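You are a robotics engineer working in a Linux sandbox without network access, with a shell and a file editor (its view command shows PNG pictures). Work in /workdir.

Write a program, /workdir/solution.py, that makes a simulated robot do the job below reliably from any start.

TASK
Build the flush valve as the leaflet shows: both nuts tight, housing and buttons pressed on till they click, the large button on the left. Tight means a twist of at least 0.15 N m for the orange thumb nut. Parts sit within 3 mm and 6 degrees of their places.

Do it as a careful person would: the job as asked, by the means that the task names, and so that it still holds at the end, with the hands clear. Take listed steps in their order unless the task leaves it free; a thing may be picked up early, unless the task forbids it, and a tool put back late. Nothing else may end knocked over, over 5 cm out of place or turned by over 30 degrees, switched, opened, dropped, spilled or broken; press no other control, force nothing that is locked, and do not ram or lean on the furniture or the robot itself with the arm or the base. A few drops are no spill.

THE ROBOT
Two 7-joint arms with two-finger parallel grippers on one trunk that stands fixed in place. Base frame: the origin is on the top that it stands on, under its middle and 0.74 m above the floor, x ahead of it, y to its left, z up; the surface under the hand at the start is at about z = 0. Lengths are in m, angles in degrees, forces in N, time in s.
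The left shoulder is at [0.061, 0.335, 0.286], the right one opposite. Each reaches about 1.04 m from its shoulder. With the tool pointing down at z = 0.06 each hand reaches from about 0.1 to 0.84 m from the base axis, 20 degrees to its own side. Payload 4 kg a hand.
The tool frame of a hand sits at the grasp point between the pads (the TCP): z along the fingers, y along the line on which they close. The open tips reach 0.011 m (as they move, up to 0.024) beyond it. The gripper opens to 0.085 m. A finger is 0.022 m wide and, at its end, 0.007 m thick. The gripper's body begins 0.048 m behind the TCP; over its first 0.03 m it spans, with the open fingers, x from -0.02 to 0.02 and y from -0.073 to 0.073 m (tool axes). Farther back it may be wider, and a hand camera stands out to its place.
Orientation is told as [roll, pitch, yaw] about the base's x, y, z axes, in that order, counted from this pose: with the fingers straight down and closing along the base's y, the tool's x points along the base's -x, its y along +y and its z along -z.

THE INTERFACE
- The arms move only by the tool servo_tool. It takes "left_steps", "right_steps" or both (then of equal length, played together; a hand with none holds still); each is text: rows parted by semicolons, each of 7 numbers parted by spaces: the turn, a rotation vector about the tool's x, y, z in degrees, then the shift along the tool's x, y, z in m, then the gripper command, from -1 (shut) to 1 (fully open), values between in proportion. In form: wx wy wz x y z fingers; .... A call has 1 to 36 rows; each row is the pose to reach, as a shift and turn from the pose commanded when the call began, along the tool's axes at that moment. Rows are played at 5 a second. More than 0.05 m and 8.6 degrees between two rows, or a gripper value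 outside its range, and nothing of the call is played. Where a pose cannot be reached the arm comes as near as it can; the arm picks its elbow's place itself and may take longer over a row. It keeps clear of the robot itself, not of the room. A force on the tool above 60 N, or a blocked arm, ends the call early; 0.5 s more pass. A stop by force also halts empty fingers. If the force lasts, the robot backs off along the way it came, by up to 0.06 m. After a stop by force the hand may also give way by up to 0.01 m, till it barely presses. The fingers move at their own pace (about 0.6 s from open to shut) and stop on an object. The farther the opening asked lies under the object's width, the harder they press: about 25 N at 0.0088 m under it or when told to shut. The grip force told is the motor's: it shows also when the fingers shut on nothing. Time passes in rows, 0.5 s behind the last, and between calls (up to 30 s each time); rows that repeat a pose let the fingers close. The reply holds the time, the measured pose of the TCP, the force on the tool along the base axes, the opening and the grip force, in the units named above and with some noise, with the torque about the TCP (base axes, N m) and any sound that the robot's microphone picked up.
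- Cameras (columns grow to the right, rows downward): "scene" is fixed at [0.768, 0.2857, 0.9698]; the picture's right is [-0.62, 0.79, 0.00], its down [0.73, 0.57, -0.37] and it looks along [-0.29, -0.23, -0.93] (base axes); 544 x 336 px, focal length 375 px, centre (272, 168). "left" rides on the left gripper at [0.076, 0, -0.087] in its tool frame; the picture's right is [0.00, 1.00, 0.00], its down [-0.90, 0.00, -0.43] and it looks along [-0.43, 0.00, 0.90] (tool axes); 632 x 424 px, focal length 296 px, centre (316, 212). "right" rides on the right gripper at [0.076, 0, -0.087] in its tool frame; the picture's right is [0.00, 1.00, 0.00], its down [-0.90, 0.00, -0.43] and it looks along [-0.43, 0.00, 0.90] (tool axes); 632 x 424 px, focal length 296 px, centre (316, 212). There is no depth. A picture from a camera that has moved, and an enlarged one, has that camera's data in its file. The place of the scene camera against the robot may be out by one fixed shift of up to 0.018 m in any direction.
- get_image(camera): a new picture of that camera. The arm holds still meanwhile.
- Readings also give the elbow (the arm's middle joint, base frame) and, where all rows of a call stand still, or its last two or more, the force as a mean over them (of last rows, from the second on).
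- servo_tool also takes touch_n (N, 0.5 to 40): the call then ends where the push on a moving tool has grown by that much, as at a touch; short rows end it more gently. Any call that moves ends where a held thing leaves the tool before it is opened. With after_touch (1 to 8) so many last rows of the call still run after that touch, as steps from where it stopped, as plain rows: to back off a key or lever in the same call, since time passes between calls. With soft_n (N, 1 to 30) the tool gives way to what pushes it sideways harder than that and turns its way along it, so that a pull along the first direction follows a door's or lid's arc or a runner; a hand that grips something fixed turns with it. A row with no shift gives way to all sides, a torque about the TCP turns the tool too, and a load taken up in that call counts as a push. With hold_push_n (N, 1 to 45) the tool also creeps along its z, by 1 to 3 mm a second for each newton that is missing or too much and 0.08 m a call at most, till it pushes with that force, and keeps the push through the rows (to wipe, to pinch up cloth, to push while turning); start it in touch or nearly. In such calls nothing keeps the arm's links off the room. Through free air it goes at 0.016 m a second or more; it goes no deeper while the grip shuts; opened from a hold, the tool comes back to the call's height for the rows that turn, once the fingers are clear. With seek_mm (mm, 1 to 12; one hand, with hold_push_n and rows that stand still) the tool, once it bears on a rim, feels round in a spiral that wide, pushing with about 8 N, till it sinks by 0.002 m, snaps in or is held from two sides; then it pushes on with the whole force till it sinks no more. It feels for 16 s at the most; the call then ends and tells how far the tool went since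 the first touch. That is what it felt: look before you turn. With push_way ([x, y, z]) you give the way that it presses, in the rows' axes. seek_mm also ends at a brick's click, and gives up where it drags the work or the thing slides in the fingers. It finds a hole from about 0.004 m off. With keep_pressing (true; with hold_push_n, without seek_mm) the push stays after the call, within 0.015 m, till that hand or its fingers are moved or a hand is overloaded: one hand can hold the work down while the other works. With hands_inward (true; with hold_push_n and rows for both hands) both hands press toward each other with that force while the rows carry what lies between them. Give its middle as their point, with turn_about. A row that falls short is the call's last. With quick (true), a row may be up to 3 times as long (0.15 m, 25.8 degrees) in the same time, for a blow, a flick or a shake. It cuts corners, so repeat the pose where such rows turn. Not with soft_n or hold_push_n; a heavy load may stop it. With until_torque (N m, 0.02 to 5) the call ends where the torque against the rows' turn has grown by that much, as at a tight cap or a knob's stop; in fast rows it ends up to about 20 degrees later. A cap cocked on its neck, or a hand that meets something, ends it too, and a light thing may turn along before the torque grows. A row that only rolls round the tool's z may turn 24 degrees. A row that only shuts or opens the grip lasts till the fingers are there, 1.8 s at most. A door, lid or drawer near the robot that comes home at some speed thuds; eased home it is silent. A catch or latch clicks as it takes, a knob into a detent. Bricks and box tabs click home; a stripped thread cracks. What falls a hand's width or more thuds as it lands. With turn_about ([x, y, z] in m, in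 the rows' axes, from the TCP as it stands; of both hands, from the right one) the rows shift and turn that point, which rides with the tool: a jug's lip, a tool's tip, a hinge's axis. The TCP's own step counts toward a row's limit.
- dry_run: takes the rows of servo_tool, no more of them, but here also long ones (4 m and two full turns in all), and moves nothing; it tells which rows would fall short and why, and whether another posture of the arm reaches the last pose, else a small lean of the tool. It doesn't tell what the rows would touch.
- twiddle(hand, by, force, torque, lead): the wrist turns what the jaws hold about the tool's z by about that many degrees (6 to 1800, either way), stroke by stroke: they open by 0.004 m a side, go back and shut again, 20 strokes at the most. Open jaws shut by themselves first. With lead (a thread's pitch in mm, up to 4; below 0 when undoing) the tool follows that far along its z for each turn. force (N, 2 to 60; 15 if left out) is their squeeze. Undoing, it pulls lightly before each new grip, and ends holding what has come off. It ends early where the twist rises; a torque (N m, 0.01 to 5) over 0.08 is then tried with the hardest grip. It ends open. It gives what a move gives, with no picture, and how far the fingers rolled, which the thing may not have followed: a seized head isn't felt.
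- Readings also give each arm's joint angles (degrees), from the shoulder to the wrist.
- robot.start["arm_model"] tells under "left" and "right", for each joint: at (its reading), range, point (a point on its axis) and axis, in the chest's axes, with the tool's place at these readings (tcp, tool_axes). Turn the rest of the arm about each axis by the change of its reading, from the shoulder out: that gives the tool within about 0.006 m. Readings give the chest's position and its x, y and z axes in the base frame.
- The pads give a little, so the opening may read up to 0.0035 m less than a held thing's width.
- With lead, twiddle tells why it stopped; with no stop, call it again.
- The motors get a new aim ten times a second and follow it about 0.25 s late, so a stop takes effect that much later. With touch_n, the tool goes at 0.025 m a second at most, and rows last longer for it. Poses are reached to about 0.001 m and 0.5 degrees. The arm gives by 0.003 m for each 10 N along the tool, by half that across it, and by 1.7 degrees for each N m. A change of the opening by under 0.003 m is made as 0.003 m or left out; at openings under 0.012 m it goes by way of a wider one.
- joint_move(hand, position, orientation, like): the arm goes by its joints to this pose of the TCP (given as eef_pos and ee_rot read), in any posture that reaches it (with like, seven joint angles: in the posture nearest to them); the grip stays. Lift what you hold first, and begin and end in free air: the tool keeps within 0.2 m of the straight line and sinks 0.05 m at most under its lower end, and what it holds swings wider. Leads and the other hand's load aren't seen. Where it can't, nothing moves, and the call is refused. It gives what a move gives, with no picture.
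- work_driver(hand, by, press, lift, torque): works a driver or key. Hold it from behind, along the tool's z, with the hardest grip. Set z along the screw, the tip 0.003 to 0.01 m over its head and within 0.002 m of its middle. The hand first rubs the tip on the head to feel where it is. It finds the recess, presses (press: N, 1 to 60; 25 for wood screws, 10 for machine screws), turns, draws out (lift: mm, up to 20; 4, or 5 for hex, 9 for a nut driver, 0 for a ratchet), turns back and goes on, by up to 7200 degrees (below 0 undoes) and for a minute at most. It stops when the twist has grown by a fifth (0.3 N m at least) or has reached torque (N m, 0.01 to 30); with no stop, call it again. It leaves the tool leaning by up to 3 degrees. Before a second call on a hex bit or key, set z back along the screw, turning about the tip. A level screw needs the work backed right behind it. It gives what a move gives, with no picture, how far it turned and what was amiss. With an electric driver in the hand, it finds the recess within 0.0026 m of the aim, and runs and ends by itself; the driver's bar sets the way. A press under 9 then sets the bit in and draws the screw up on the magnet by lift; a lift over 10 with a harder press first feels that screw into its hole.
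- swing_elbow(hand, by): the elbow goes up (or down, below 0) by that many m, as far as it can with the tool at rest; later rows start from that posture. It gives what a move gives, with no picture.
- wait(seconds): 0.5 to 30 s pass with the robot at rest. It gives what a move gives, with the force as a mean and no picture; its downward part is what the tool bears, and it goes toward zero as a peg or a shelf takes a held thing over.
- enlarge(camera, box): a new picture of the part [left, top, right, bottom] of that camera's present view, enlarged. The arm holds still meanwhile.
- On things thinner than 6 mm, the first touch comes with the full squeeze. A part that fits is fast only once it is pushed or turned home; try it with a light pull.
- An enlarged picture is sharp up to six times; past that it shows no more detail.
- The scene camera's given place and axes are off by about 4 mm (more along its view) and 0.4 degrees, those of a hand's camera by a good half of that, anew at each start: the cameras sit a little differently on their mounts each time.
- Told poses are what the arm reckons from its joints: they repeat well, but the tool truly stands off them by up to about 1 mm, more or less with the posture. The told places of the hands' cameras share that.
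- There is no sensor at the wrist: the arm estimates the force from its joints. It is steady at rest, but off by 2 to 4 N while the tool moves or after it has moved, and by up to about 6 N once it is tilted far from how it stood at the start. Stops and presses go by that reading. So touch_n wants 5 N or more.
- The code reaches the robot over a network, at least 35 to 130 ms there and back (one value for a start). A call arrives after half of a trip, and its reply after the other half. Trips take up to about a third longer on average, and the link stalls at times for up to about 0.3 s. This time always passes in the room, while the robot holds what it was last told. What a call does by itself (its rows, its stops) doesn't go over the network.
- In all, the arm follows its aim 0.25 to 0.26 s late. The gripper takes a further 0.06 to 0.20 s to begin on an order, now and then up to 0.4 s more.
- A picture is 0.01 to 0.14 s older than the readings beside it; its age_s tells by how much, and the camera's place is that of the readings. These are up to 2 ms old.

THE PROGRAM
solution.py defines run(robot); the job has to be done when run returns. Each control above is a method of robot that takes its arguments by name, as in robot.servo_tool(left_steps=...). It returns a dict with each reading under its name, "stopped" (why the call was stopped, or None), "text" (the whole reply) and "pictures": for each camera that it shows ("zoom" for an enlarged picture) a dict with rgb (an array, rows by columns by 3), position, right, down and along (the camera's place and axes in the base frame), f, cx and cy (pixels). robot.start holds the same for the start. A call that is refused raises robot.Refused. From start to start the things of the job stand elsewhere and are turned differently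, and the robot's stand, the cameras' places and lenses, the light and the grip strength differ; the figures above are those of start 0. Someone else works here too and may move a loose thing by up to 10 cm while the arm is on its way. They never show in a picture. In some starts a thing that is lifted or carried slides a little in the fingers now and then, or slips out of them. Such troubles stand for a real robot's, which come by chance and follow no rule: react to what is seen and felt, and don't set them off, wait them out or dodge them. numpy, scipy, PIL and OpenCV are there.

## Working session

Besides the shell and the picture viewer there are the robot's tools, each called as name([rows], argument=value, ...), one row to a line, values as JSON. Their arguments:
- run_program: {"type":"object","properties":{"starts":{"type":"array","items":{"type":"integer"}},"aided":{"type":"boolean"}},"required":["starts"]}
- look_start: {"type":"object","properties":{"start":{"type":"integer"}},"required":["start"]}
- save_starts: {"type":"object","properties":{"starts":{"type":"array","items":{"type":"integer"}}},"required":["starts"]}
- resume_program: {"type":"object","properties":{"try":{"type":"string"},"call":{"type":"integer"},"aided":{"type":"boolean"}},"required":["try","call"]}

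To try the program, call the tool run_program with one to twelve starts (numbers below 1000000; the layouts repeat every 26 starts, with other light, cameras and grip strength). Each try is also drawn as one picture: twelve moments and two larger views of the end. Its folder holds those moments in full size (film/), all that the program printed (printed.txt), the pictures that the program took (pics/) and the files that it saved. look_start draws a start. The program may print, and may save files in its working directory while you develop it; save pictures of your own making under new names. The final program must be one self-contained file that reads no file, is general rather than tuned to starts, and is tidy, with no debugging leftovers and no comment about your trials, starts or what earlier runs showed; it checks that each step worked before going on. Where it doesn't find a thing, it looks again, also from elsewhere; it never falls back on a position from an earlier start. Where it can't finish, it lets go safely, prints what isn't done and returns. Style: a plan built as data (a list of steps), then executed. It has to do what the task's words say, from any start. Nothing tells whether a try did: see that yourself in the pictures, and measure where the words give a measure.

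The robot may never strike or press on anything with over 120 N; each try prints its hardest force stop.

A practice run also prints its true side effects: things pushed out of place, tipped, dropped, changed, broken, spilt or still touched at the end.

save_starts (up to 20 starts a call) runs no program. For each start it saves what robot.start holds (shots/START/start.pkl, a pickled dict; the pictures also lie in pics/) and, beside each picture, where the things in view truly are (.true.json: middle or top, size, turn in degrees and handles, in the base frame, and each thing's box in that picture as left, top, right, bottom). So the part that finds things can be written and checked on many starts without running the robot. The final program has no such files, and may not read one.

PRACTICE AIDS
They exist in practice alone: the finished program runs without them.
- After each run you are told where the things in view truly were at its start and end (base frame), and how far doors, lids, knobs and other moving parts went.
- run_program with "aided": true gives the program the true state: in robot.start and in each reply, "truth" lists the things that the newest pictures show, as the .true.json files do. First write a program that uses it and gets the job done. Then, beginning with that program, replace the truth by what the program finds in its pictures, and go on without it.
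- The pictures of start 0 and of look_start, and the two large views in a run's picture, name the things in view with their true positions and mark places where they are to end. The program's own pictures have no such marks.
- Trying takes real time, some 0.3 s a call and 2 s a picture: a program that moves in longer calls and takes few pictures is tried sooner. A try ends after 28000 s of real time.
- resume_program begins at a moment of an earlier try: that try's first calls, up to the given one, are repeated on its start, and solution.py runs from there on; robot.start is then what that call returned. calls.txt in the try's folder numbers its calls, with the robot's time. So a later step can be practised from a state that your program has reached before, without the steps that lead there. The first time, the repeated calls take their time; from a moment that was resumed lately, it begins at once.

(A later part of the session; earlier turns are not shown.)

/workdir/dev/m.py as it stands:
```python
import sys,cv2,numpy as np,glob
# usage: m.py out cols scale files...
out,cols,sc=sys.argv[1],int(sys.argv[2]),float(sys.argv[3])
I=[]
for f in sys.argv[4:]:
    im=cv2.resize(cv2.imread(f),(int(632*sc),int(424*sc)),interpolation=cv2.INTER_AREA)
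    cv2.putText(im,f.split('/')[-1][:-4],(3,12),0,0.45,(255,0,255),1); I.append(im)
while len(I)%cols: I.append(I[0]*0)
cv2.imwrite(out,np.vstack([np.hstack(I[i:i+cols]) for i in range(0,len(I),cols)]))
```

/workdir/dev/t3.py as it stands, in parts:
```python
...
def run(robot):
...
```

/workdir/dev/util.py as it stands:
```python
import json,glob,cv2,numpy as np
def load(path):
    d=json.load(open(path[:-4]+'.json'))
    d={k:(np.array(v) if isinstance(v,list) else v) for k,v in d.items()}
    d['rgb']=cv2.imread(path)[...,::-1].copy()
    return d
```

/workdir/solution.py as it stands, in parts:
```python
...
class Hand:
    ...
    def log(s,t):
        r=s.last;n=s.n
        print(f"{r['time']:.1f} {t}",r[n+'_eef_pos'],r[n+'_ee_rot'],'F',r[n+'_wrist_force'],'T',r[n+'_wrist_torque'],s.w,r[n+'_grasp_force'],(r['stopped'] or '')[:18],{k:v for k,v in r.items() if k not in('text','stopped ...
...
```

View /tmp/a.png

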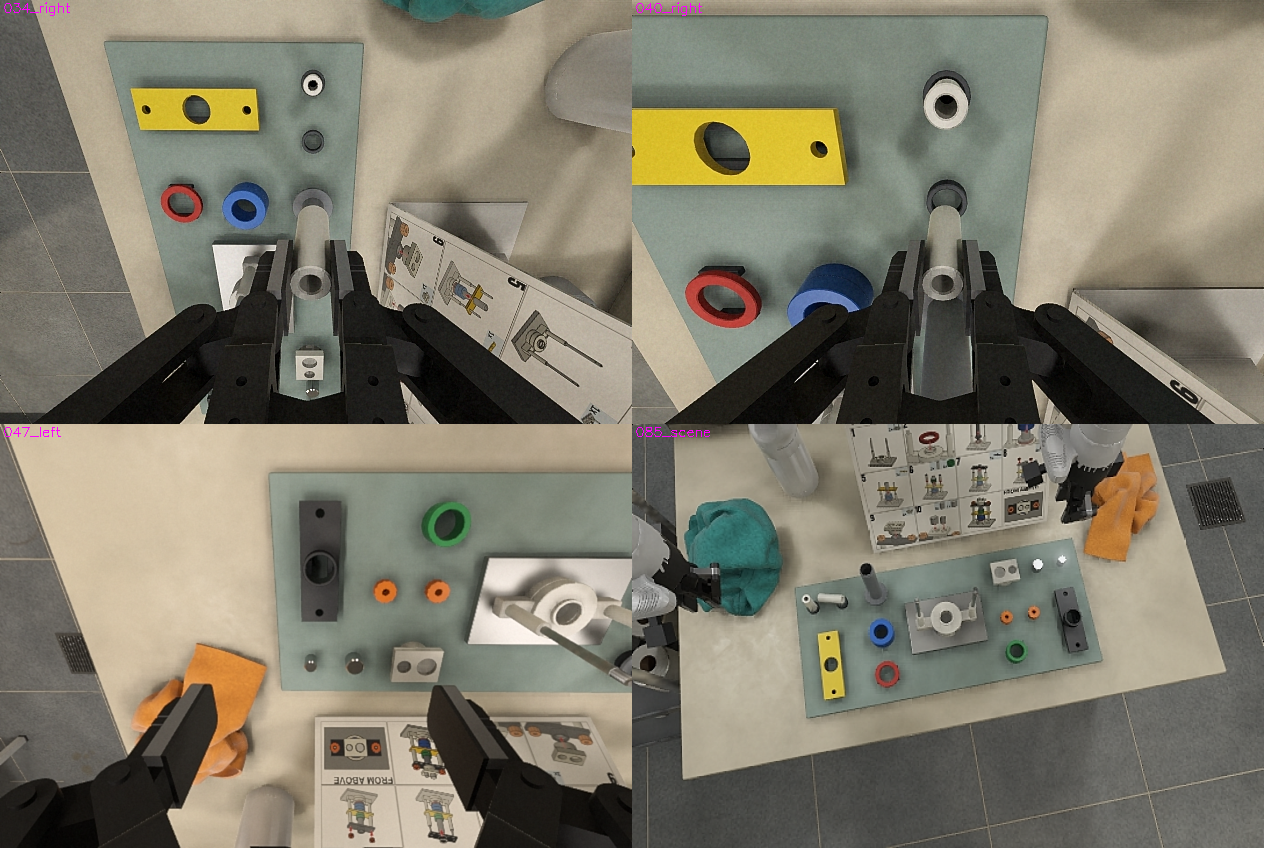

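```bash
mkdir -p /workdir/src; cd /workdir/src
cat > p1_geometry.py <<'EOF'
"""Builds the flush valve as its leaflet shows.

Lengths are in millimetres and angles in degrees, except where the robot is spoken to. The parts
are found by matching the edges of their known shapes in the pictures of the hand cameras.
"""
from dataclasses import dataclass
from functools import cached_property
from itertools import product

import cv2
import numpy as np
from scipy.spatial.transform import Rotation


class Setback(Exception):
    """Something did not work out; the step may be tried again."""


# ---------------------------------------------------------------- geometry

UP = np.array([0.0, 0.0, 1.0])


def norm(vectors):
    return np.linalg.norm(vectors, axis=-1)


def unit(vectors):
    return vectors / np.maximum(norm(vectors), 1e-9)[..., None]


def rotation(vector):
    return Rotation.from_rotvec(np.radians(vector)).as_matrix()


def rotation_vector(matrix):
    return np.degrees(Rotation.from_matrix(matrix).as_rotvec())


def wrapped(angle, period=360):
    return (angle + period / 2) % period - period / 2


class Pose:
    """A rigid placement: the position p, and the axes as the columns of R."""

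    def __init__(self, p=(0, 0, 0), R=np.eye(3)):
        self.p, self.R = np.array(p, float), np.array(R, float)

    def __matmul__(self, other):
        return Pose(self.apply(other.p), self.R @ other.R)

    def inverse(self):
        return Pose(-self.p @ self.R, self.R.T)

    def apply(self, points):
        return np.asarray(points) @ self.R.T + self.p

    def local(self, points):
        return (np.asarray(points) - self.p) @ self.R

    def shifted(self, x=0, y=0, z=0):
        return Pose(self.p + (x, y, z), self.R)

    def at_height(self, z):
        return Pose((*self.p[:2], z), self.R)

    def nudged(self, twist):
        """The pose after a shift along and a turn about its own axes."""
        return self @ Pose(twist[:3], rotation(twist[3:]))

    def twist_to(self, other):
        return np.concatenate([self.local(other.p), rotation_vector(self.R.T @ other.R)])

    @property
    def yaw(self):
        return np.degrees(np.arctan2(-self.R[0, 1], self.R[1, 1]))

    @property
    def tilt(self):
        return np.degrees(np.arccos(np.clip(self.R[2, 2], -1, 1)))


def upright(p, yaw=0):
    return Pose(p, rotation(UP * yaw))


def pointing_down(p, yaw):
    return Pose(p, rotation(UP * yaw) @ np.diag([-1, 1, -1]))


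def circle(centre, radius):
    """Points on a level circle, with its direction at each."""
    angles = np.linspace(0, 2 * np.pi, int(np.clip(3 * radius, 20, 60)), endpoint=False)
    outward = np.column_stack([np.cos(angles), np.sin(angles), 0 * angles])
    return np.hstack([centre + radius * outward, np.cross(UP, outward)])


def line(start, end):
    """Points on a straight line, with its direction at each."""
    way = np.subtract(end, start)
    count = int(np.clip(norm(way) / 3, 1, 30))
    shares = (np.arange(count)[:, None] + 0.5) / count
    return np.hstack([start + shares * way, np.tile(unit(way), (count, 1))])


@dataclass(frozen=True)
class Solid:
    """An upright prism: round if size is a radius, a box if it is (length, width)."""
    size: object
    low: float
    high: float
    x: float = 0
    y: float = 0
    holes: tuple = ()       # (x, radius) of each
    bevel: float = 0        # by how much the top edges are eased

    @property
    def round(self):
        return np.isscalar(self.size)

    def corners(self, z, inset=0):
        half = np.array(self.size) / 2 - inset
        return [np.array([self.x + a * half[0], self.y + b * half[1], z])
                for a, b in ((1, 1), (-1, 1), (-1, -1), (1, -1))]

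    def outline(self, z, inset=0):
        if self.round:
            return circle((self.x, self.y, z), self.size - inset)
        corners = self.corners(z, inset)
        return np.vstack([line(corners[k - 1], corners[k]) for k in range(4)])

    @cached_property
    def top_edges(self):
        z = self.high - self.bevel
        rims = [circle((self.x + x, self.y, z), radius + self.bevel) for x, radius in self.holes]
        return np.vstack([self.outline(z, self.bevel), *rims])

    def side_edges(self, eye):
        """The lower outline, and the upright edges as they stand out when seen from the eye."""
        if self.round:
            centre = np.array([self.x, self.y, self.low])
            toward = (eye - centre) * (1, 1, 0)
            cosine = min(self.size / max(norm(toward), 1e-6), 1)
            feet = [centre + self.size * (cosine * unit(toward) + side * np.sqrt(1 - cosine ** 2)
                                          * np.cross(UP, unit(toward))) for side in (1, -1)]
        else:
            feet = self.corners(self.low)
        rise = UP * (self.high - self.low - 2 * self.bevel)
        return np.vstack([self.outline(self.low), *(line(foot, foot + rise) for foot in feet)])

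    def covers(self, points, margin=0):
        """Whether the points lie over or under the solid, this far inside its edges."""
        flat = points[..., :2] - (self.x, self.y)
        if self.round:
            inside = norm(flat) < self.size - margin
        else:
            inside = (abs(flat) < np.array(self.size) / 2 - margin).all(-1)
        for x, radius in self.holes:
            inside &= norm(flat - (x, 0)) > radius + margin
        return inside

    def hides(self, points, eye):
        """Whether the solid stands between each of the points and the eye."""
        skin = 0.15 + self.bevel
        start = points - (self.x, self.y, (self.low + self.high) / 2)
        way = eye - points + 1e-7
        footprint = (2 * self.size,) * 2 if self.round else self.size
        half = np.array([*footprint, self.high - self.low]) / 2 - skin
        bounds = np.sort([(-half - start) / way, (half - start) / way], axis=0)
        enter, leave = np.maximum(bounds[0].max(1), 0), np.minimum(bounds[1].min(1), 1)
        start, way = start[:, :2], way[:, :2]
        if self.round:
            nearest = -(start * way).sum(1) / norm(way) ** 2
            miss = norm(start + nearest[:, None] * way)
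            chord = np.sqrt(np.maximum(half[0] ** 2 - miss ** 2, 0)) / norm(way)
            enter, leave = np.maximum(enter, nearest - chord), np.minimum(leave, nearest + chord)
        hidden = leave > enter
        for x, radius in self.holes:
            ends = [norm(start + share[:, None] * way - (x, 0)) for share in (enter, leave)]
            hidden &= np.maximum(*ends) > radius + skin
        return hidden


def ring(outer, inner, low, high, bevel=0):
    return Solid(outer, low, high, holes=((0, inner),), bevel=bevel)


EOF
cd ..; python3 - <<'EOF'
import sys,glob; sys.path.insert(0,'dev')
import subprocess
F=sorted(glob.glob('runs/009_start1/pics/*zoom.png'))
subprocess.run(['python3','dev/m.py','/tmp/a.png','3','0.9']+[F[i] for i in (0,1,3,4,6,7,9,15,16)])
subprocess.run(['python3','dev/m.py','/tmp/b.png','3','0.9']+[F[i] for i in (12,18,24,25,27,28,30,33,36)])
EOF
```

```text
(no output)
```

View /tmp/a.png

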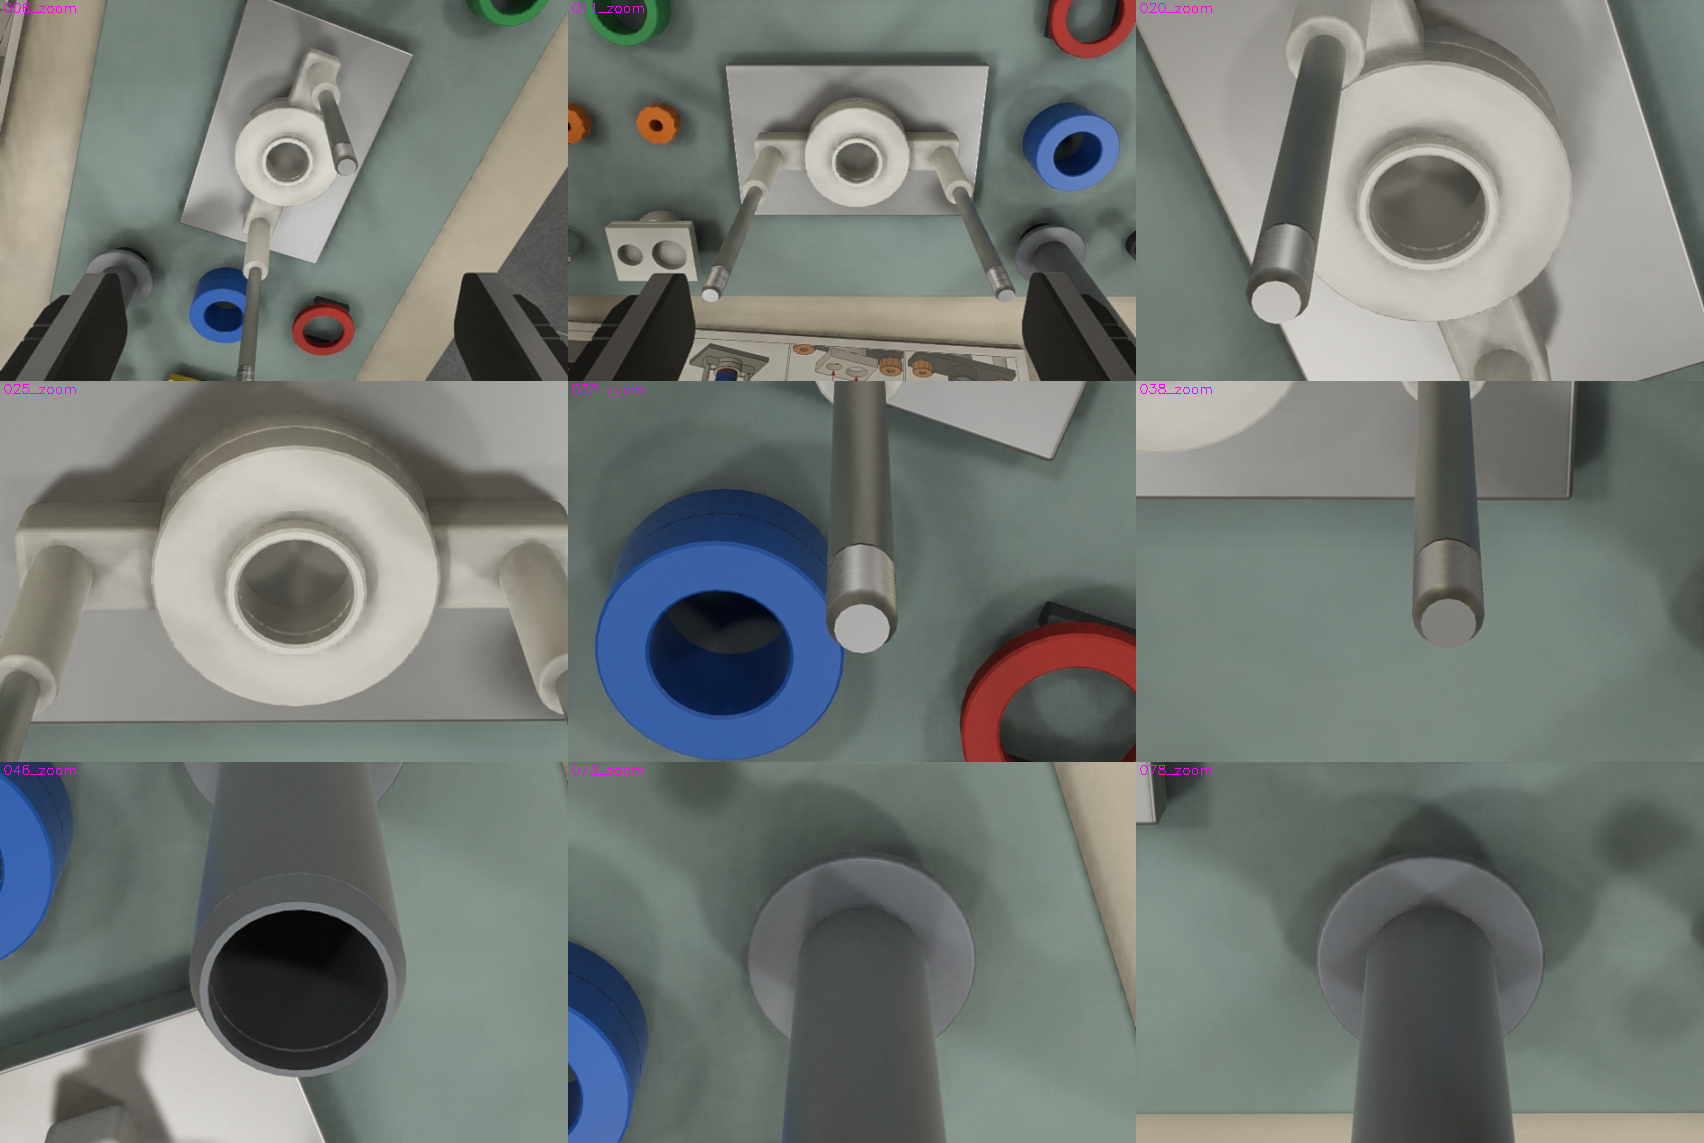

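View /tmp/b.png

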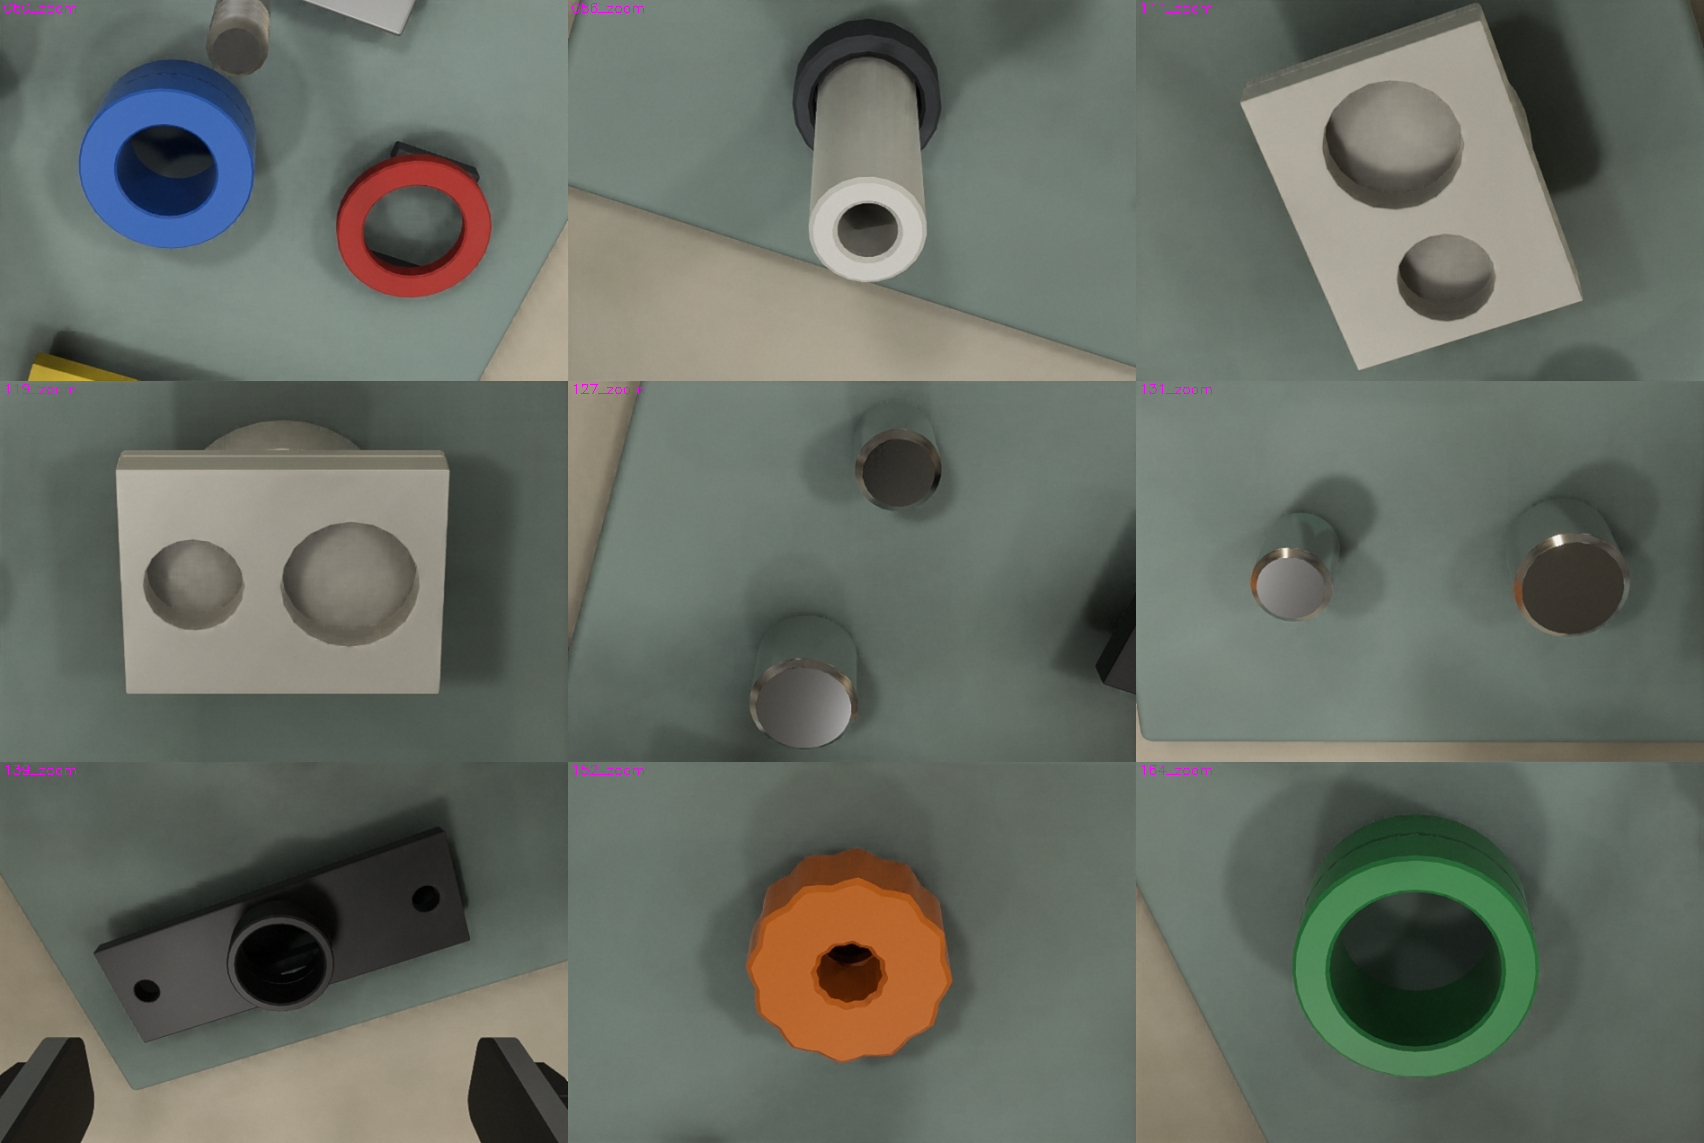

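```bash
cd /workdir/src
python3 - <<'EOF'
s=open('p1_geometry.py').read()
s=s.replace('''def pointing_down(p, yaw):
    return Pose(p, rotation(UP * yaw) @ np.diag([-1, 1, -1]))


''','')
open('p1_geometry.py','w').write(s)
EOF
cat > p2_kit.py <<'EOF'
# ---------------------------------------------------------------- the kit

BOARD = 10      # height of the board on which the kit is laid out
STUD = 55       # from the middle of the seat to each stud
LARGE_HOLE, SMALL_HOLE = -12.8, 16      # along the housing, from its middle


@dataclass(frozen=True)
class Kind:
    """A sort of part. Its solids stand on the origin; x runs along its length."""
    name: str
    solids: tuple
    colour: str
    period: float = 0       # the turn after which it looks the same; 0 if it is round
    rests: float = BOARD    # height of its foot where it is laid out
    width: float = 0        # between the fingers
    tips: float = 0         # height of the fingertips over its foot
    aside: float = 0        # from its axis to the grip

    @cached_property
    def height(self):
        return max(solid.high for solid in self.solids)

    @cached_property
    def top_edges(self):
        return np.vstack([solid.top_edges for solid in self.solids])

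    @cached_property
    def radius(self):
        return norm(self.top_edges[:, :2]).max()


SEAT = Kind("valve seat", (
    Solid((170, 110), 0, 12, bevel=0.3),
    Solid(34, 12, 39.8, holes=((0, 13.3),), bevel=0.3),
    ring(16, 13.3, 39.8, 45.5, 0.2),
    *(Solid(radius, low, high, x, bevel=bevel) for x in (-STUD, STUD)
      for radius, low, high, bevel in ((8, 31, 88, 0.6), (4, 88, 176, 0.1), (3, 176, 178, 0))),
), "", period=180)
SEAL = Kind("seal", (ring(26, 17, 0, 7),), "red", rests=BOARD + 8, width=12.5, tips=2.5, aside=19.5)
TUBE = Kind("overflow tube", (
    ring(26, 14.5, 18, 22, 0.2), ring(14.5, 11.5, 22, 143), ring(12.7, 11.5, 143, 149),
), "grey", width=29, tips=115)
BLUE_FLOAT = Kind("large float", (ring(27, 15.25, 0, 30, 0.3),), "blue", width=54, tips=17)
GREEN_FLOAT = Kind("small float", (ring(22, 15.25, 0, 24, 0.3),), "green", width=44, tips=13)
BRIDGE_PLATE = Solid((136, 44), 0, 8, holes=((-STUD, 4.8), (0, 15.3), (STUD, 4.8)))
GUIDE_BRIDGE = Kind("guide bridge", (BRIDGE_PLATE,), "yellow", period=180, rests=BOARD + 8,
                    width=44, tips=-1.5)
TOP_BRIDGE = Kind("top bridge", (BRIDGE_PLATE, ring(19, 15.4, 8, 24, 0.3)), "black", period=180,
                  rests=BOARD + 8, width=44, tips=-1.5)
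SLEEVE = Kind("spacer sleeve", (ring(9, 4.6, 0, 60, 0.3),), "white", width=18, tips=38)
NUT = Kind("thumb nut", (ring(13, 4.3, 0, 16, 0.3),), "orange", width=27, tips=3.5)
HOUSING = Kind("button housing", (
    Solid((60, 46), 18, 28, holes=((LARGE_HOLE, 12.7), (SMALL_HOLE, 9.2))), Solid(22, 0, 21),
), "white", period=360, width=46, tips=16)
LARGE_BUTTON = Kind("large button", (Solid(12, 0, 20.4), Solid(10.4, 20.4, 22)), "chrome",
                    width=24, tips=11)
SMALL_BUTTON = Kind("small button", (Solid(8.5, 0, 20.6), Solid(7.2, 20.6, 22)), "chrome",
                    width=17, tips=11)


@dataclass(eq=False)
class Thing:
    kind: Kind
    pose: Pose

    @property
    def middle(self):
        return self.pose.apply(UP * self.kind.height / 2)

    @property
    def outline(self):
        return self.pose.apply(self.kind.top_edges[:, :3])

    def hides(self, points, eye):
        points, eye = self.pose.local(points), self.pose.local(eye)
        return np.any([solid.hides(points, eye) for solid in self.kind.solids], axis=0)


def fingertip(opening):
    """How far the fingertips reach beyond the TCP; the fingers swing on links."""
    return np.sqrt(57.15 ** 2 - (opening / 2 - 5.4) ** 2) - 32.5


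def gripper(opening):
    """The hand as it points down with its TCP at the origin; it closes along y."""
    tip, half = -fingertip(opening), opening / 2
    fingers = [Solid((width, outer - inner), tip + low, high, y=side * (outer + inner) / 2)
               for side in (-1, 1)
               for width, inner, outer, low, high in (
                   (22, half, half + 7.5, 0, 48), (22, half, half + 13, 7, 48),
                   (40, half + 2, min(half + 36, 73), 37, 48))]
    return Kind("hand", (*fingers, Solid((40, 146), 48, 105), Solid(38, 78, 200)), "")


CAMERA_BODY = (Solid((36, 26), 84, 200, -83), Solid((40, 26), 102, 200, -52),
               Solid((26, 26), 86, 200, 43), Solid((42, 92), 135, 200, -60))
CAMERA_PLACE = np.array([-76, 0, 87])


EOF
cat > p3_vision.py <<'EOF'
# ---------------------------------------------------------------- matching shapes to pictures

class View:
    """A picture with its camera's place, and the hand that shows in it."""

    def __init__(self, picture, mount, hand):
        axes = np.column_stack([picture[key] for key in ("right", "down", "along")])
        self.told = Pose(1000 * np.array(picture["position"]), Rotation.from_matrix(axes).as_matrix())
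        self.pose, self.hand = self.told @ mount, hand
        self.f, self.centre = picture["f"], np.array([picture["cx"], picture["cy"]]) - 0.5
        self.rgb = cv2.GaussianBlur(picture["rgb"].astype(np.float32), (0, 0), 0.8)
        self.size = np.array(self.rgb.shape[1::-1])
        self.tones = 16 * np.sqrt(self.rgb + 4)
        self.grain = max(0.4, np.median(norm(self.tones[::3, 2::3] - self.tones[::3, :-2:3])) / 2)

    @cached_property
    def edge_field(self):
        """How clear an edge is at each pixel, as a vector at twice the angle of its normal."""
        down, right = np.gradient(self.tones, axis=(0, 1))
        xx, yy, xy = (cv2.GaussianBlur(term.sum(-1), (0, 0), 0.7)
                      for term in (right * right, down * down, right * down))
        return np.dstack([xx - yy, 2 * xy]) / (xx + yy + (3.5 * self.grain) ** 2)[..., None]

    def project(self, points):
        seen = self.pose.local(points)
        return self.f * seen[..., :2] / np.maximum(seen[..., 2:], 1) + self.centre

    def slopes(self, points):
        """The pixels by which each point moves for a millimetre along each base axis."""
        seen = self.pose.local(points)
        rows = self.pose.R.T[:2] - (seen[..., :2] / seen[..., 2:])[..., None] * self.pose.R[:, 2]
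        return rows * (self.f / seen[..., 2])[..., None, None]

    def shows(self, points, things=()):
        pixels = self.project(points)
        shown = ((pixels > 3) & (pixels < self.size - 4)).all(-1)
        for thing in (self.hand, *things):
            shown[shown] = ~thing.hides(points[shown], self.pose.p)
        return shown


def sample(image, pixels):
    pixels = np.clip(pixels, -1e4, 1e4).astype(np.float32)
    return cv2.remap(image, pixels[..., 0], pixels[..., 1], cv2.INTER_LINEAR,
                     borderMode=cv2.BORDER_REPLICATE)


class Edges:
    """The points on a thing's edges that a view ought to show."""

    def __init__(self, thing, view, others=()):
        eye = thing.pose.local(view.pose.p)
        edges = np.vstack([thing.kind.top_edges, *(s.side_edges(eye) for s in thing.kind.solids)])
        points, ways = thing.pose.apply(edges[:, :3]), edges[:, 3:] @ thing.pose.R.T
        shown = view.shows(points, (thing, *others))
        shown &= abs((ways * unit(points - view.pose.p)).sum(1)) < 0.97
        self.view, self.points, self.count = view, points[shown], int(shown.sum())
        slopes = view.slopes(self.points)
        self.along = unit(np.einsum("nij,nj->ni", slopes, ways[shown]))
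        self.across = self.along[:, ::-1] * (1, -1)
        self.gradient = np.einsum("ni,nij->nj", self.across, slopes)
        self.scale = norm(self.gradient)

    def motion(self, frame):
        """By how many pixels each edge moves sideways as its point is nudged in this frame."""
        moment = np.radians(np.cross(self.points - frame.p, self.gradient))
        return np.hstack([self.gradient @ frame.R, moment @ frame.R])

    def match(self, reach):
        """For each point, the pixels to the likeliest edge within reach, and how clear that is."""
        reach = np.maximum(reach * self.scale, 1.0)[:, None]
        span = min(np.ceil(2 * reach.max()) + 2, 40)
        steps = np.arange(-span, span + 0.1, 0.5)
        scan = self.view.project(self.points)[:, None] + steps[:, None] * self.across[:, None]
        profile = np.mean([sample(self.view.tones, scan + k * self.along[:, None])
                           for k in (-2, -1, 0, 1, 2)], axis=0)
        rise = norm(profile[:, 2:] - profile[:, :-2]) / self.view.grain
        before, peak, after, steps = rise[:, :-2], rise[:, 1:-1], rise[:, 2:], steps[2:-2]
        merit = (peak >= np.maximum(before, after)) * peak / (peak + 12)
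        best = np.arange(self.count), (merit * np.exp(-0.5 * (steps / reach) ** 2)).argmax(1)
        before, peak, after = before[best], peak[best], after[best]
        nudge = 0.25 * (before - after) / np.minimum(before - 2 * peak + after, -1e-6)
        return steps[best[1]] + np.clip(nudge, -0.5, 0.5), peak ** 4 / (peak ** 4 + 2.5 ** 4)

    def equations(self, reach):
        """The offsets with their weights and with the spread that a true match has."""
        offsets, clear = self.match(reach)
        spread = np.hypot(0.35, 0.2 * self.scale)
        return offsets, clear / spread ** 2 / max(1, self.count / 30), np.maximum(
            spread, 0.5 * reach * self.scale)


def edges_of(thing, views, others=()):
    return [edges for edges in (Edges(thing, view, others) for view in views) if edges.count >= 8]


def robust_step(motions, equations, drift, slack):
    """The least-squares step that heeds only edges which agree, held back by a prior."""
    offsets, weights, spread = map(np.concatenate, zip(*equations))
    motions, firmness = np.vstack(motions), 1 / np.maximum(slack, 1e-3) ** 2
    step = np.zeros(len(slack))
    for _ in range(5):
        trust = weights / (1 + ((offsets - motions @ step) / (2 * spread)) ** 2) ** 2
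        step = np.linalg.solve(motions.T * trust @ motions + np.diag(firmness),
                               motions.T * trust @ offsets - firmness * drift)
    return step


REACHES = (1.2, 0.9, 0.6, 0.45, 0.35)


def refine(thing, views, slack, others=(), prior=None):
    """The thing moved until its edges lie on those in the views, within the slack of the prior."""
    prior, slack = prior or thing.pose, np.array(slack, float)
    for reach in REACHES:
        sights = edges_of(thing, views, others)
        if sights:
            step = robust_step([edges.motion(thing.pose) for edges in sights],
                               [edges.equations(reach) for edges in sights],
                               prior.twist_to(thing.pose), slack)
            thing = Thing(thing.kind, thing.pose.nudged(step))
    return thing


def search(thing, views, spans, others=()):
    """The thing at the best of a grid of poses that reaches this far along each of its axes."""
    sights = edges_of(thing, views, others)
    if not sights:
        return thing
    points = thing.pose.local(np.vstack([edges.points for edges in sights]))
    levers = [np.radians(norm(np.delete(points, axis, 1)).mean()) for axis in range(3)]
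    lengths = np.array(spans) * [1, 1, 1, *levers]
    pitch = max(0.7, (np.prod(2 * lengths[lengths > 0]) / 2500) ** (1 / np.count_nonzero(lengths)))
    twists = np.array(list(product(*(np.linspace(-span, span, 2 * int(np.ceil(length / pitch)) + 1)
                                     for span, length in zip(spans, lengths)))))
    turns = thing.pose.R @ rotation(twists[:, 3:])
    scores = 0
    for edges in sights:
        few = slice(None, None, 1 + edges.count // 150)
        points = (np.einsum("gij,nj->gni", turns, thing.pose.local(edges.points[few]))
                  + thing.pose.apply(twists[:, :3])[:, None])
        field = cv2.GaussianBlur(edges.view.edge_field, (0, 0), 0.35 * pitch * edges.scale.mean())
        x, y = edges.across[few].T
        scores += (sample(field, edges.view.project(points))
                   * np.column_stack([x * x - y * y, 2 * x * y])).sum((1, 2))
    return Thing(thing.kind, thing.pose.nudged(twists[np.argmax(scores)]))


def support(thing, views, others=()):
    """The share of the thing's edges that the views bear out."""
    shares = []
    for edges in edges_of(thing, views, others):
        offsets, clear = edges.match(0.5)
        shares += list(clear * (abs(offsets) < np.hypot(0.7, 0.5 * edges.scale)))
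    return np.sum(shares) / max(len(shares), 25)


def calibrate(things, views):
    """How the camera sits on its mount, from several views of things of known height."""
    slack = np.array([3, 3, 4, 0.4, 0.4, 0.4] + [5, 5, 0, 0, 0, 3] * len(things))
    mount = views[0].told.inverse() @ views[0].pose
    for reach in (3, 2, 1.5) + REACHES:
        motions, equations = [], []
        for k, thing in enumerate(things):
            for edges in edges_of(thing, views, [other for other in things if other is not thing]):
                motion = np.zeros((edges.count, len(slack)))
                motion[:, :6] = -edges.motion(edges.view.pose)
                motion[:, 6 * k + 6:6 * k + 12] = edges.motion(thing.pose)
                motions.append(motion)
                equations.append(edges.equations(reach))
        drift = np.pad(Pose().twist_to(mount), (0, 6 * len(things)))
        steps = robust_step(motions, equations, drift, slack).reshape(-1, 6)
        mount = mount.nudged(steps[0])
        for view in views:
            view.pose = view.told @ mount
        for thing, step in zip(things, steps[1:]):
            thing.pose = thing.pose.nudged(step)
    return mount


EOF
cat > p5_hand.py <<'EOF'
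# ---------------------------------------------------------------- the hands

TOOL_AXES = np.array([-1, 1, -1])       # from a hand's upright axes to those of its tool
WIDE_OPEN = 85
CRUISE = 285                            # height of the TCP at which an empty hand clears the kit


class Slipped(Setback):
    def __init__(self):
        super().__init__("the part slipped out of the fingers")


class Hand:
    """One arm. Its pose is upright when the fingers point down and close along the base's y."""

    def __init__(self, robot, name):
        self.robot, self.name, self.side = robot, name, 1 if name == "left" else -1
        self.mount = Pose()
        self.load = None        # what it holds, posed in its own axes
        self.read(robot.start)
        self.aim, self.asked = self.pose, min(self.opening, WIDE_OPEN)

    def read(self, reply):
        def own(key):
            return np.array(reply[f"{self.name}_{key}"], float)

        turn = Rotation.from_euler("xyz", own("ee_rot"), degrees=True).as_matrix()
        self.pose = Pose(1000 * own("eef_pos"), turn)
        self.opening, self.force = 1000 * float(own("grip_width")), own("wrist_force")
        self.wrist_yaw = 180 - self.side * own("joint angles")[6]
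        self.heard, self.text = str(reply.get("heard") or ""), reply.get("text", "")

    def play(self, poses, **options):
        """Runs one call through these poses. Tells whether it ended at a touch."""
        fingers = np.clip(2 * self.asked / WIDE_OPEN - 1, -1, 1)
        rows = []
        for pose in poses:
            shift, turn = self.aim.twist_to(pose).reshape(2, 3) * TOOL_AXES
            rows.append(" ".join(f"{value:.5f}" for value in (*turn, *shift / 1000, fingers)))
        reply = self.robot.servo_tool(**{f"{self.name}_steps": ";".join(rows)}, **options)
        self.read(reply)
        goal, stopped = poses[-1], reply["stopped"] or ""
        touched = "as much as was asked" in stopped
        if touched or "hold_push_n" in options:
            self.aim = self.pose if "seek_mm" in options else goal.at_height(self.pose.p[2])
        elif stopped or norm(goal.p - self.pose.p) > 12:
            self.aim = self.pose
        else:
            self.aim = goal.nudged(0.25 * goal.twist_to(self.pose))
        if "left the tool" in stopped:
            raise Slipped()
        if not touched and "hold_push_n" not in options and self.aim is self.pose:
            raise Setback(f"the {self.name} arm did not get where it was sent: {stopped}")
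        return touched

    def move(self, goal, stride=40, **options):
        """Goes straight to the goal, turning the way that keeps the wrist within its range."""
        start = self.aim
        first = self.wrist_yaw + wrapped(start.yaw - self.wrist_yaw)
        last = first + wrapped(goal.yaw - first)
        if abs(last - first) > 20:
            last = goal.yaw % 360
        leans = [rotation_vector(pose.R @ rotation(-UP * pose.yaw)) for pose in (start, goal)]
        turn = abs(last - first) + norm(leans[1] - leans[0])
        count = int(np.ceil(max(norm(goal.p - start.p) / stride, turn / 7.5, 1)))
        poses = [Pose(start.p + share * (goal.p - start.p),
                      rotation(leans[0] + share * (leans[1] - leans[0]))
                      @ rotation(UP * (first + share * (last - first))))
                 for share in np.arange(1, count + 1) / count]
        rows = 22 if turn > 165 else 36
        return any(self.play(poses[k:k + rows], **options) for k in range(0, count, rows))

    def settle(self, goal, stride=40):
        """Goes to the goal and makes up for it once if it ends clearly off."""
        self.move(goal, stride)
        if norm((self.pose.p - goal.p)[:2]) > 0.6:
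            self.move(goal)

    def rise(self, height, stride=40):
        if self.aim.p[2] < height - 1:
            self.move(self.aim.at_height(height), stride)

    def travel(self, goal, height=CRUISE):
        """Goes to the goal by way of a height at which nothing is in the way."""
        self.rise(height)
        if goal.p[2] < height - 1:
            self.move(goal.at_height(height))
        self.move(goal)

    def grip(self, opening):
        self.asked = opening
        self.play([self.aim])

    def park(self):
        place = upright((450, 420 * self.side, 340), 180)
        if norm(self.pose.p - place.p) > 20:
            self.travel(place)

    def look(self, points=None):
        """A new view: all that the camera sees, or enlarged to the part around these points."""
        body = Thing(gripper(self.opening), self.pose)
        box = self.box_around(points) if points is not None else None
        if box:
            picture = self.robot.enlarge(camera=self.name, box=box)["pictures"]["zoom"]
        else:
            picture = self.robot.get_image(camera=self.name)["pictures"][self.name]
        view = View(picture, self.mount, body)
        if points is None:
            self.lens = view.f, view.centre, view.size, self.pose.inverse() @ view.told
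        return view

    def box_around(self, points):
        f, centre, size, place = self.lens
        seen = (self.pose @ place @ self.mount).local(points)
        pixels = np.clip(f * seen[:, :2] / np.maximum(seen[:, 2:], 1) + centre, 0, size)
        low, high = pixels.min(0) - 18, pixels.max(0) + 18
        share = max(*((high - low) / size), 0.3)
        if share > 0.85:
            return None
        corner = np.clip((low + high - share * size) / 2, 0, (1 - share) * size)
        return [int(value) for value in (*corner, *(corner + share * size))]


def viewpoint(point, yaw, height, ahead=0):
    """The hand's pose with its camera over the point, or so far beyond it that it looks back."""
    return upright((*point[:2], height), yaw) @ Pose((-CAMERA_PLACE[0] - ahead, 0, 0))


EOF
cat > ../dev/t4.py <<'EOF'
def run(robot):
    seat=[np.array(t['centre'])*1000 for t in robot.start['truth'] if t['name']=='valve seat']
    import json
    json.dump(robot.start['truth'],open('truth.json','w'))
    seat=seat[0]; log=[]
    H=[Hand(robot,'left'),Hand(robot,'right')]
    def shot(h,pts=None):
        v=h.look(pts); log.append((h.name,h.pose.p.tolist(),h.pose.R.tolist(),h.opening)); print(h.name,h.pose.p,round(h.pose.yaw),h.wrist_yaw)
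    for h in H: h.park()
    for h in H:
        h.travel(viewpoint((560,130*h.side),180,350)); shot(h)
        for yaw,z,ahead in ((90,290,50),(180,290,50),(270,290,50)):
            h.move(viewpoint(seat,yaw,z,ahead)); shot(h,Thing(SEAT,upright((*seat[:2],10),90)).outline)
        for x,y,yaw in ((530,seat[1]+160*h.side,180),(530,seat[1]+290*h.side,180),(460,seat[1]+300*h.side,180+90*h.side)):
            h.move(viewpoint((x,y),yaw,260)); shot(h)
        h.park()
    json.dump(log,open('log.json','w'))
EOF
cd ..; cat src/p1_geometry.py src/p2_kit.py src/p3_vision.py src/p5_hand.py dev/t4.py > solution.py; python3 -c "import solution"
cat > dev/t_ov.py <<'EOF'
import sys,glob,pickle,time; sys.path[:0]=['dev','.']
from util import load
for f in ('p1_geometry','p2_kit','p3_vision'): exec(open(f'src/{f}.py').read())
np.set_printoptions(precision=2,suppress=True,linewidth=170)
def handpose(pic):
    ax=np.column_stack([pic[k] for k in('right','down','along')]); c,s=0.9023,0.4311
    cam=np.array([[0,1,0],[c,0,s],[s,0,-c]]).T
    R=Rotation.from_matrix(ax@cam.T).as_matrix(); return Pose(np.array(pic['position'])*1000-R@CAMERA_PLACE,R)
def mkview(f,mount=Pose(),w=85):
    pic=load(f); v=View(pic,mount,Thing(gripper(w),handpose(pic))); v.raw=pic['rgb']; return v
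def draw(v,things,others=(),sc=1):
    im=cv2.resize(v.raw[...,::-1],None,fx=sc,fy=sc,interpolation=cv2.INTER_CUBIC)
    for t in things:
        e=Edges(t,v,[o for o in (*things,*others) if o is not t])
        if not e.count: continue
        off,cl=e.match(0.5); ok=(cl>.5)&(abs(off)<np.hypot(.7,.5*e.scale))
        for p,o in zip(v.project(e.points),ok): cv2.circle(im,tuple(np.round(((p+.5)*sc-.5)*16).astype(int)),18,(0,255,0) if o else (255,0,255),-1,cv2.LINE_AA,4)
    return im
def mont(ims,cols,path='/tmp/a.png',sc=1):
    ims=list(ims)
    while len(ims)%cols: ims.append(ims[0]*0)
    cv2.imwrite(path,cv2.resize(np.vstack([np.hstack(ims[i:i+cols]) for i in range(0,len(ims),cols)]),None,fx=sc,fy=sc,interpolation=cv2.INTER_AREA))
EOF
cat > /tmp/x.py <<'EOF'
exec(open('dev/t_ov.py').read())
F=sorted(glob.glob('runs/009_start1/pics/*zoom.png')); M=[Pose(p*1000,R) for p,R in pickle.load(open('dev/mounts.pkl','rb'))]
y=-35
S=[(SEAT,(460,y),90,0,[0,1,2,3,4,5,6,7,8]),(TUBE,(375,y-145),0,0,[9,10,11,15,16,17]),(SEAL,(545,y-145),0,0,[12,13,14]),(BLUE_FLOAT,(460,y-145),0,0,[12,13,14]),(SLEEVE,(375,y-290),0,0,[18,19,20]),(GUIDE_BRIDGE,(505,y-262),0,0,[21,22,23]),(HOUSING,(380,y+150),90,1,[24,25,26]),(LARGE_BUTTON,(375,y+228),0,1,[27,28,29]),(SMALL_BUTTON,(375,y+286),0,1,[27,28,29]),(TOP_BRIDGE,(505,y+275),0,1,[30,31,32]),(NUT,(475,y+197),0,1,[33,34,35]),(GREEN_FLOAT,(550,y+140),0,1,[36,37,38])]
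ims=[]
for k,xy,yaw,m,ids in S:
    V=[mkview(F[i],M[m]) for i in ids]; t0=Thing(k,upright((*xy,k.rests),yaw)); T=time.time()
    t=search(Thing(k,t0.pose.shifted(3,-4)),V,(8,8,0,0,0,3 if k.period else 0)); s=t0.pose.twist_to(t.pose)
    t=refine(t,V,(5,5,2,0,0,3 if k.period else 0))
    print(k.name,s,t0.pose.twist_to(t.pose),round(support(t,V),2),round(time.time()-T,1),[t0.pose.twist_to(refine(t0,[v],(5,5,0,0,0,3 if k.period else 0)).pose)[:2] for v in V[:3]])
    if k in (SEAT,TUBE,HOUSING,LARGE_BUTTON,TOP_BRIDGE): ims+=[draw(V[i],[t0]) for i in ((1,4,0) if k is SEAT else (0,4) if k is TUBE else (0,1) if k is HOUSING else (0,))]
mont(ims,3,sc=.9)
EOF
python3 /tmp/x.py
```

```text
valve seat [-0.36 -0.09  0.    0.    0.    0.  ] [-0.82  0.18  0.32  0.   -0.   -0.15] 0.72 2.5 [array([-0.31,  0.1 ]), array([-0.14,  0.59]), array([-0.04, -0.02])]
overflow tube [-0.33  0.    0.    0.    0.    0.  ] [-0.32  0.03  0.2  -0.    0.    0.  ] 0.88 0.4 [array([-0.28,  0.28]), array([-0.19,  0.04]), array([-0.21, -0.16])]
seal [-0.33  0.    0.    0.    0.    0.  ] [-0.44 -0.27 -0.65  0.   -0.   -0.  ] 0.88 0.2 [array([-0.43, -0.06]), array([-0.22, -0.27]), array([-1.13, -0.4 ])]
large float [ 0.33 -0.67  0.    0.    0.    0.  ] [ 0.18 -0.29 -0.17  0.    0.   -0.  ] 0.85 0.2 [array([ 0.35, -0.32]), array([-0.01, -0.24]), array([-0.25,  0.34])]
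spacer sleeve [-0.33  0.    0.    0.    0.    0.  ] [-0.55 -0.29 -0.68 -0.    0.    0.  ] 0.93 0.2 [array([-0.66,  0.22]), array([-0.17, -0.36]), array([-0.7 , -0.44])]
guide bridge [-0.64 -0.36  0.    0.    0.    0.  ] [-0.21 -0.14 -0.11  0.    0.    0.09] 0.85 0.3 [array([-0.26,  0.1 ]), array([-0.1 , -0.14]), array([-0.45, -0.39])]
button housing [-0.    0.33  0.    0.    0.    0.  ] [-0.    0.45  1.6  -0.    0.    0.24] 0.83 0.4 [array([ 0.59, -0.07]), array([-0.06,  1.24]), array([-0.89, -0.19])]
large button [-0.33  0.    0.    0.    0.    0.  ] [ 0.03  0.22 -0.01  0.   -0.   -0.  ] 0.94 0.2 [array([0.05, 0.13]), array([0.07, 0.23]), array([-0.01,  0.35])]
small button [-0.33 -0.67  0.    0.    0.    0.  ] [-0.33 -0.44 -0.32  0.    0.   -0.  ] 0.92 0.2 [array([-0.23, -0.35]), array([-0.52, -0.43]), array([-0.44, -0.49])]
top bridge [-0.33  0.    0.    0.    0.    0.  ] [-0.04 -0.17 -0.27 -0.    0.    0.17] 0.82 0.6 [array([0.03, 0.07]), array([-0.12, -0.31]), array([ 0.02, -0.61])]
thumb nut [-0.33  0.    0.    0.    0.    0.  ] [-0.08 -0.16  0.38 -0.   -0.    0.  ] 0.92 0.1 [array([ 0.06, -0.46]), array([-0.41, -0.15]), array([0.17, 0.13])]
small float [-0.33  0.    0.    0.    0.    0.  ] [-0.16 -0.23 -0.61  0.   -0.   -0.  ] 0.94 0.2 [array([0.17, 0.35]), array([ 0.07, -0.08]), array([-0.25, -0.11])]
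```

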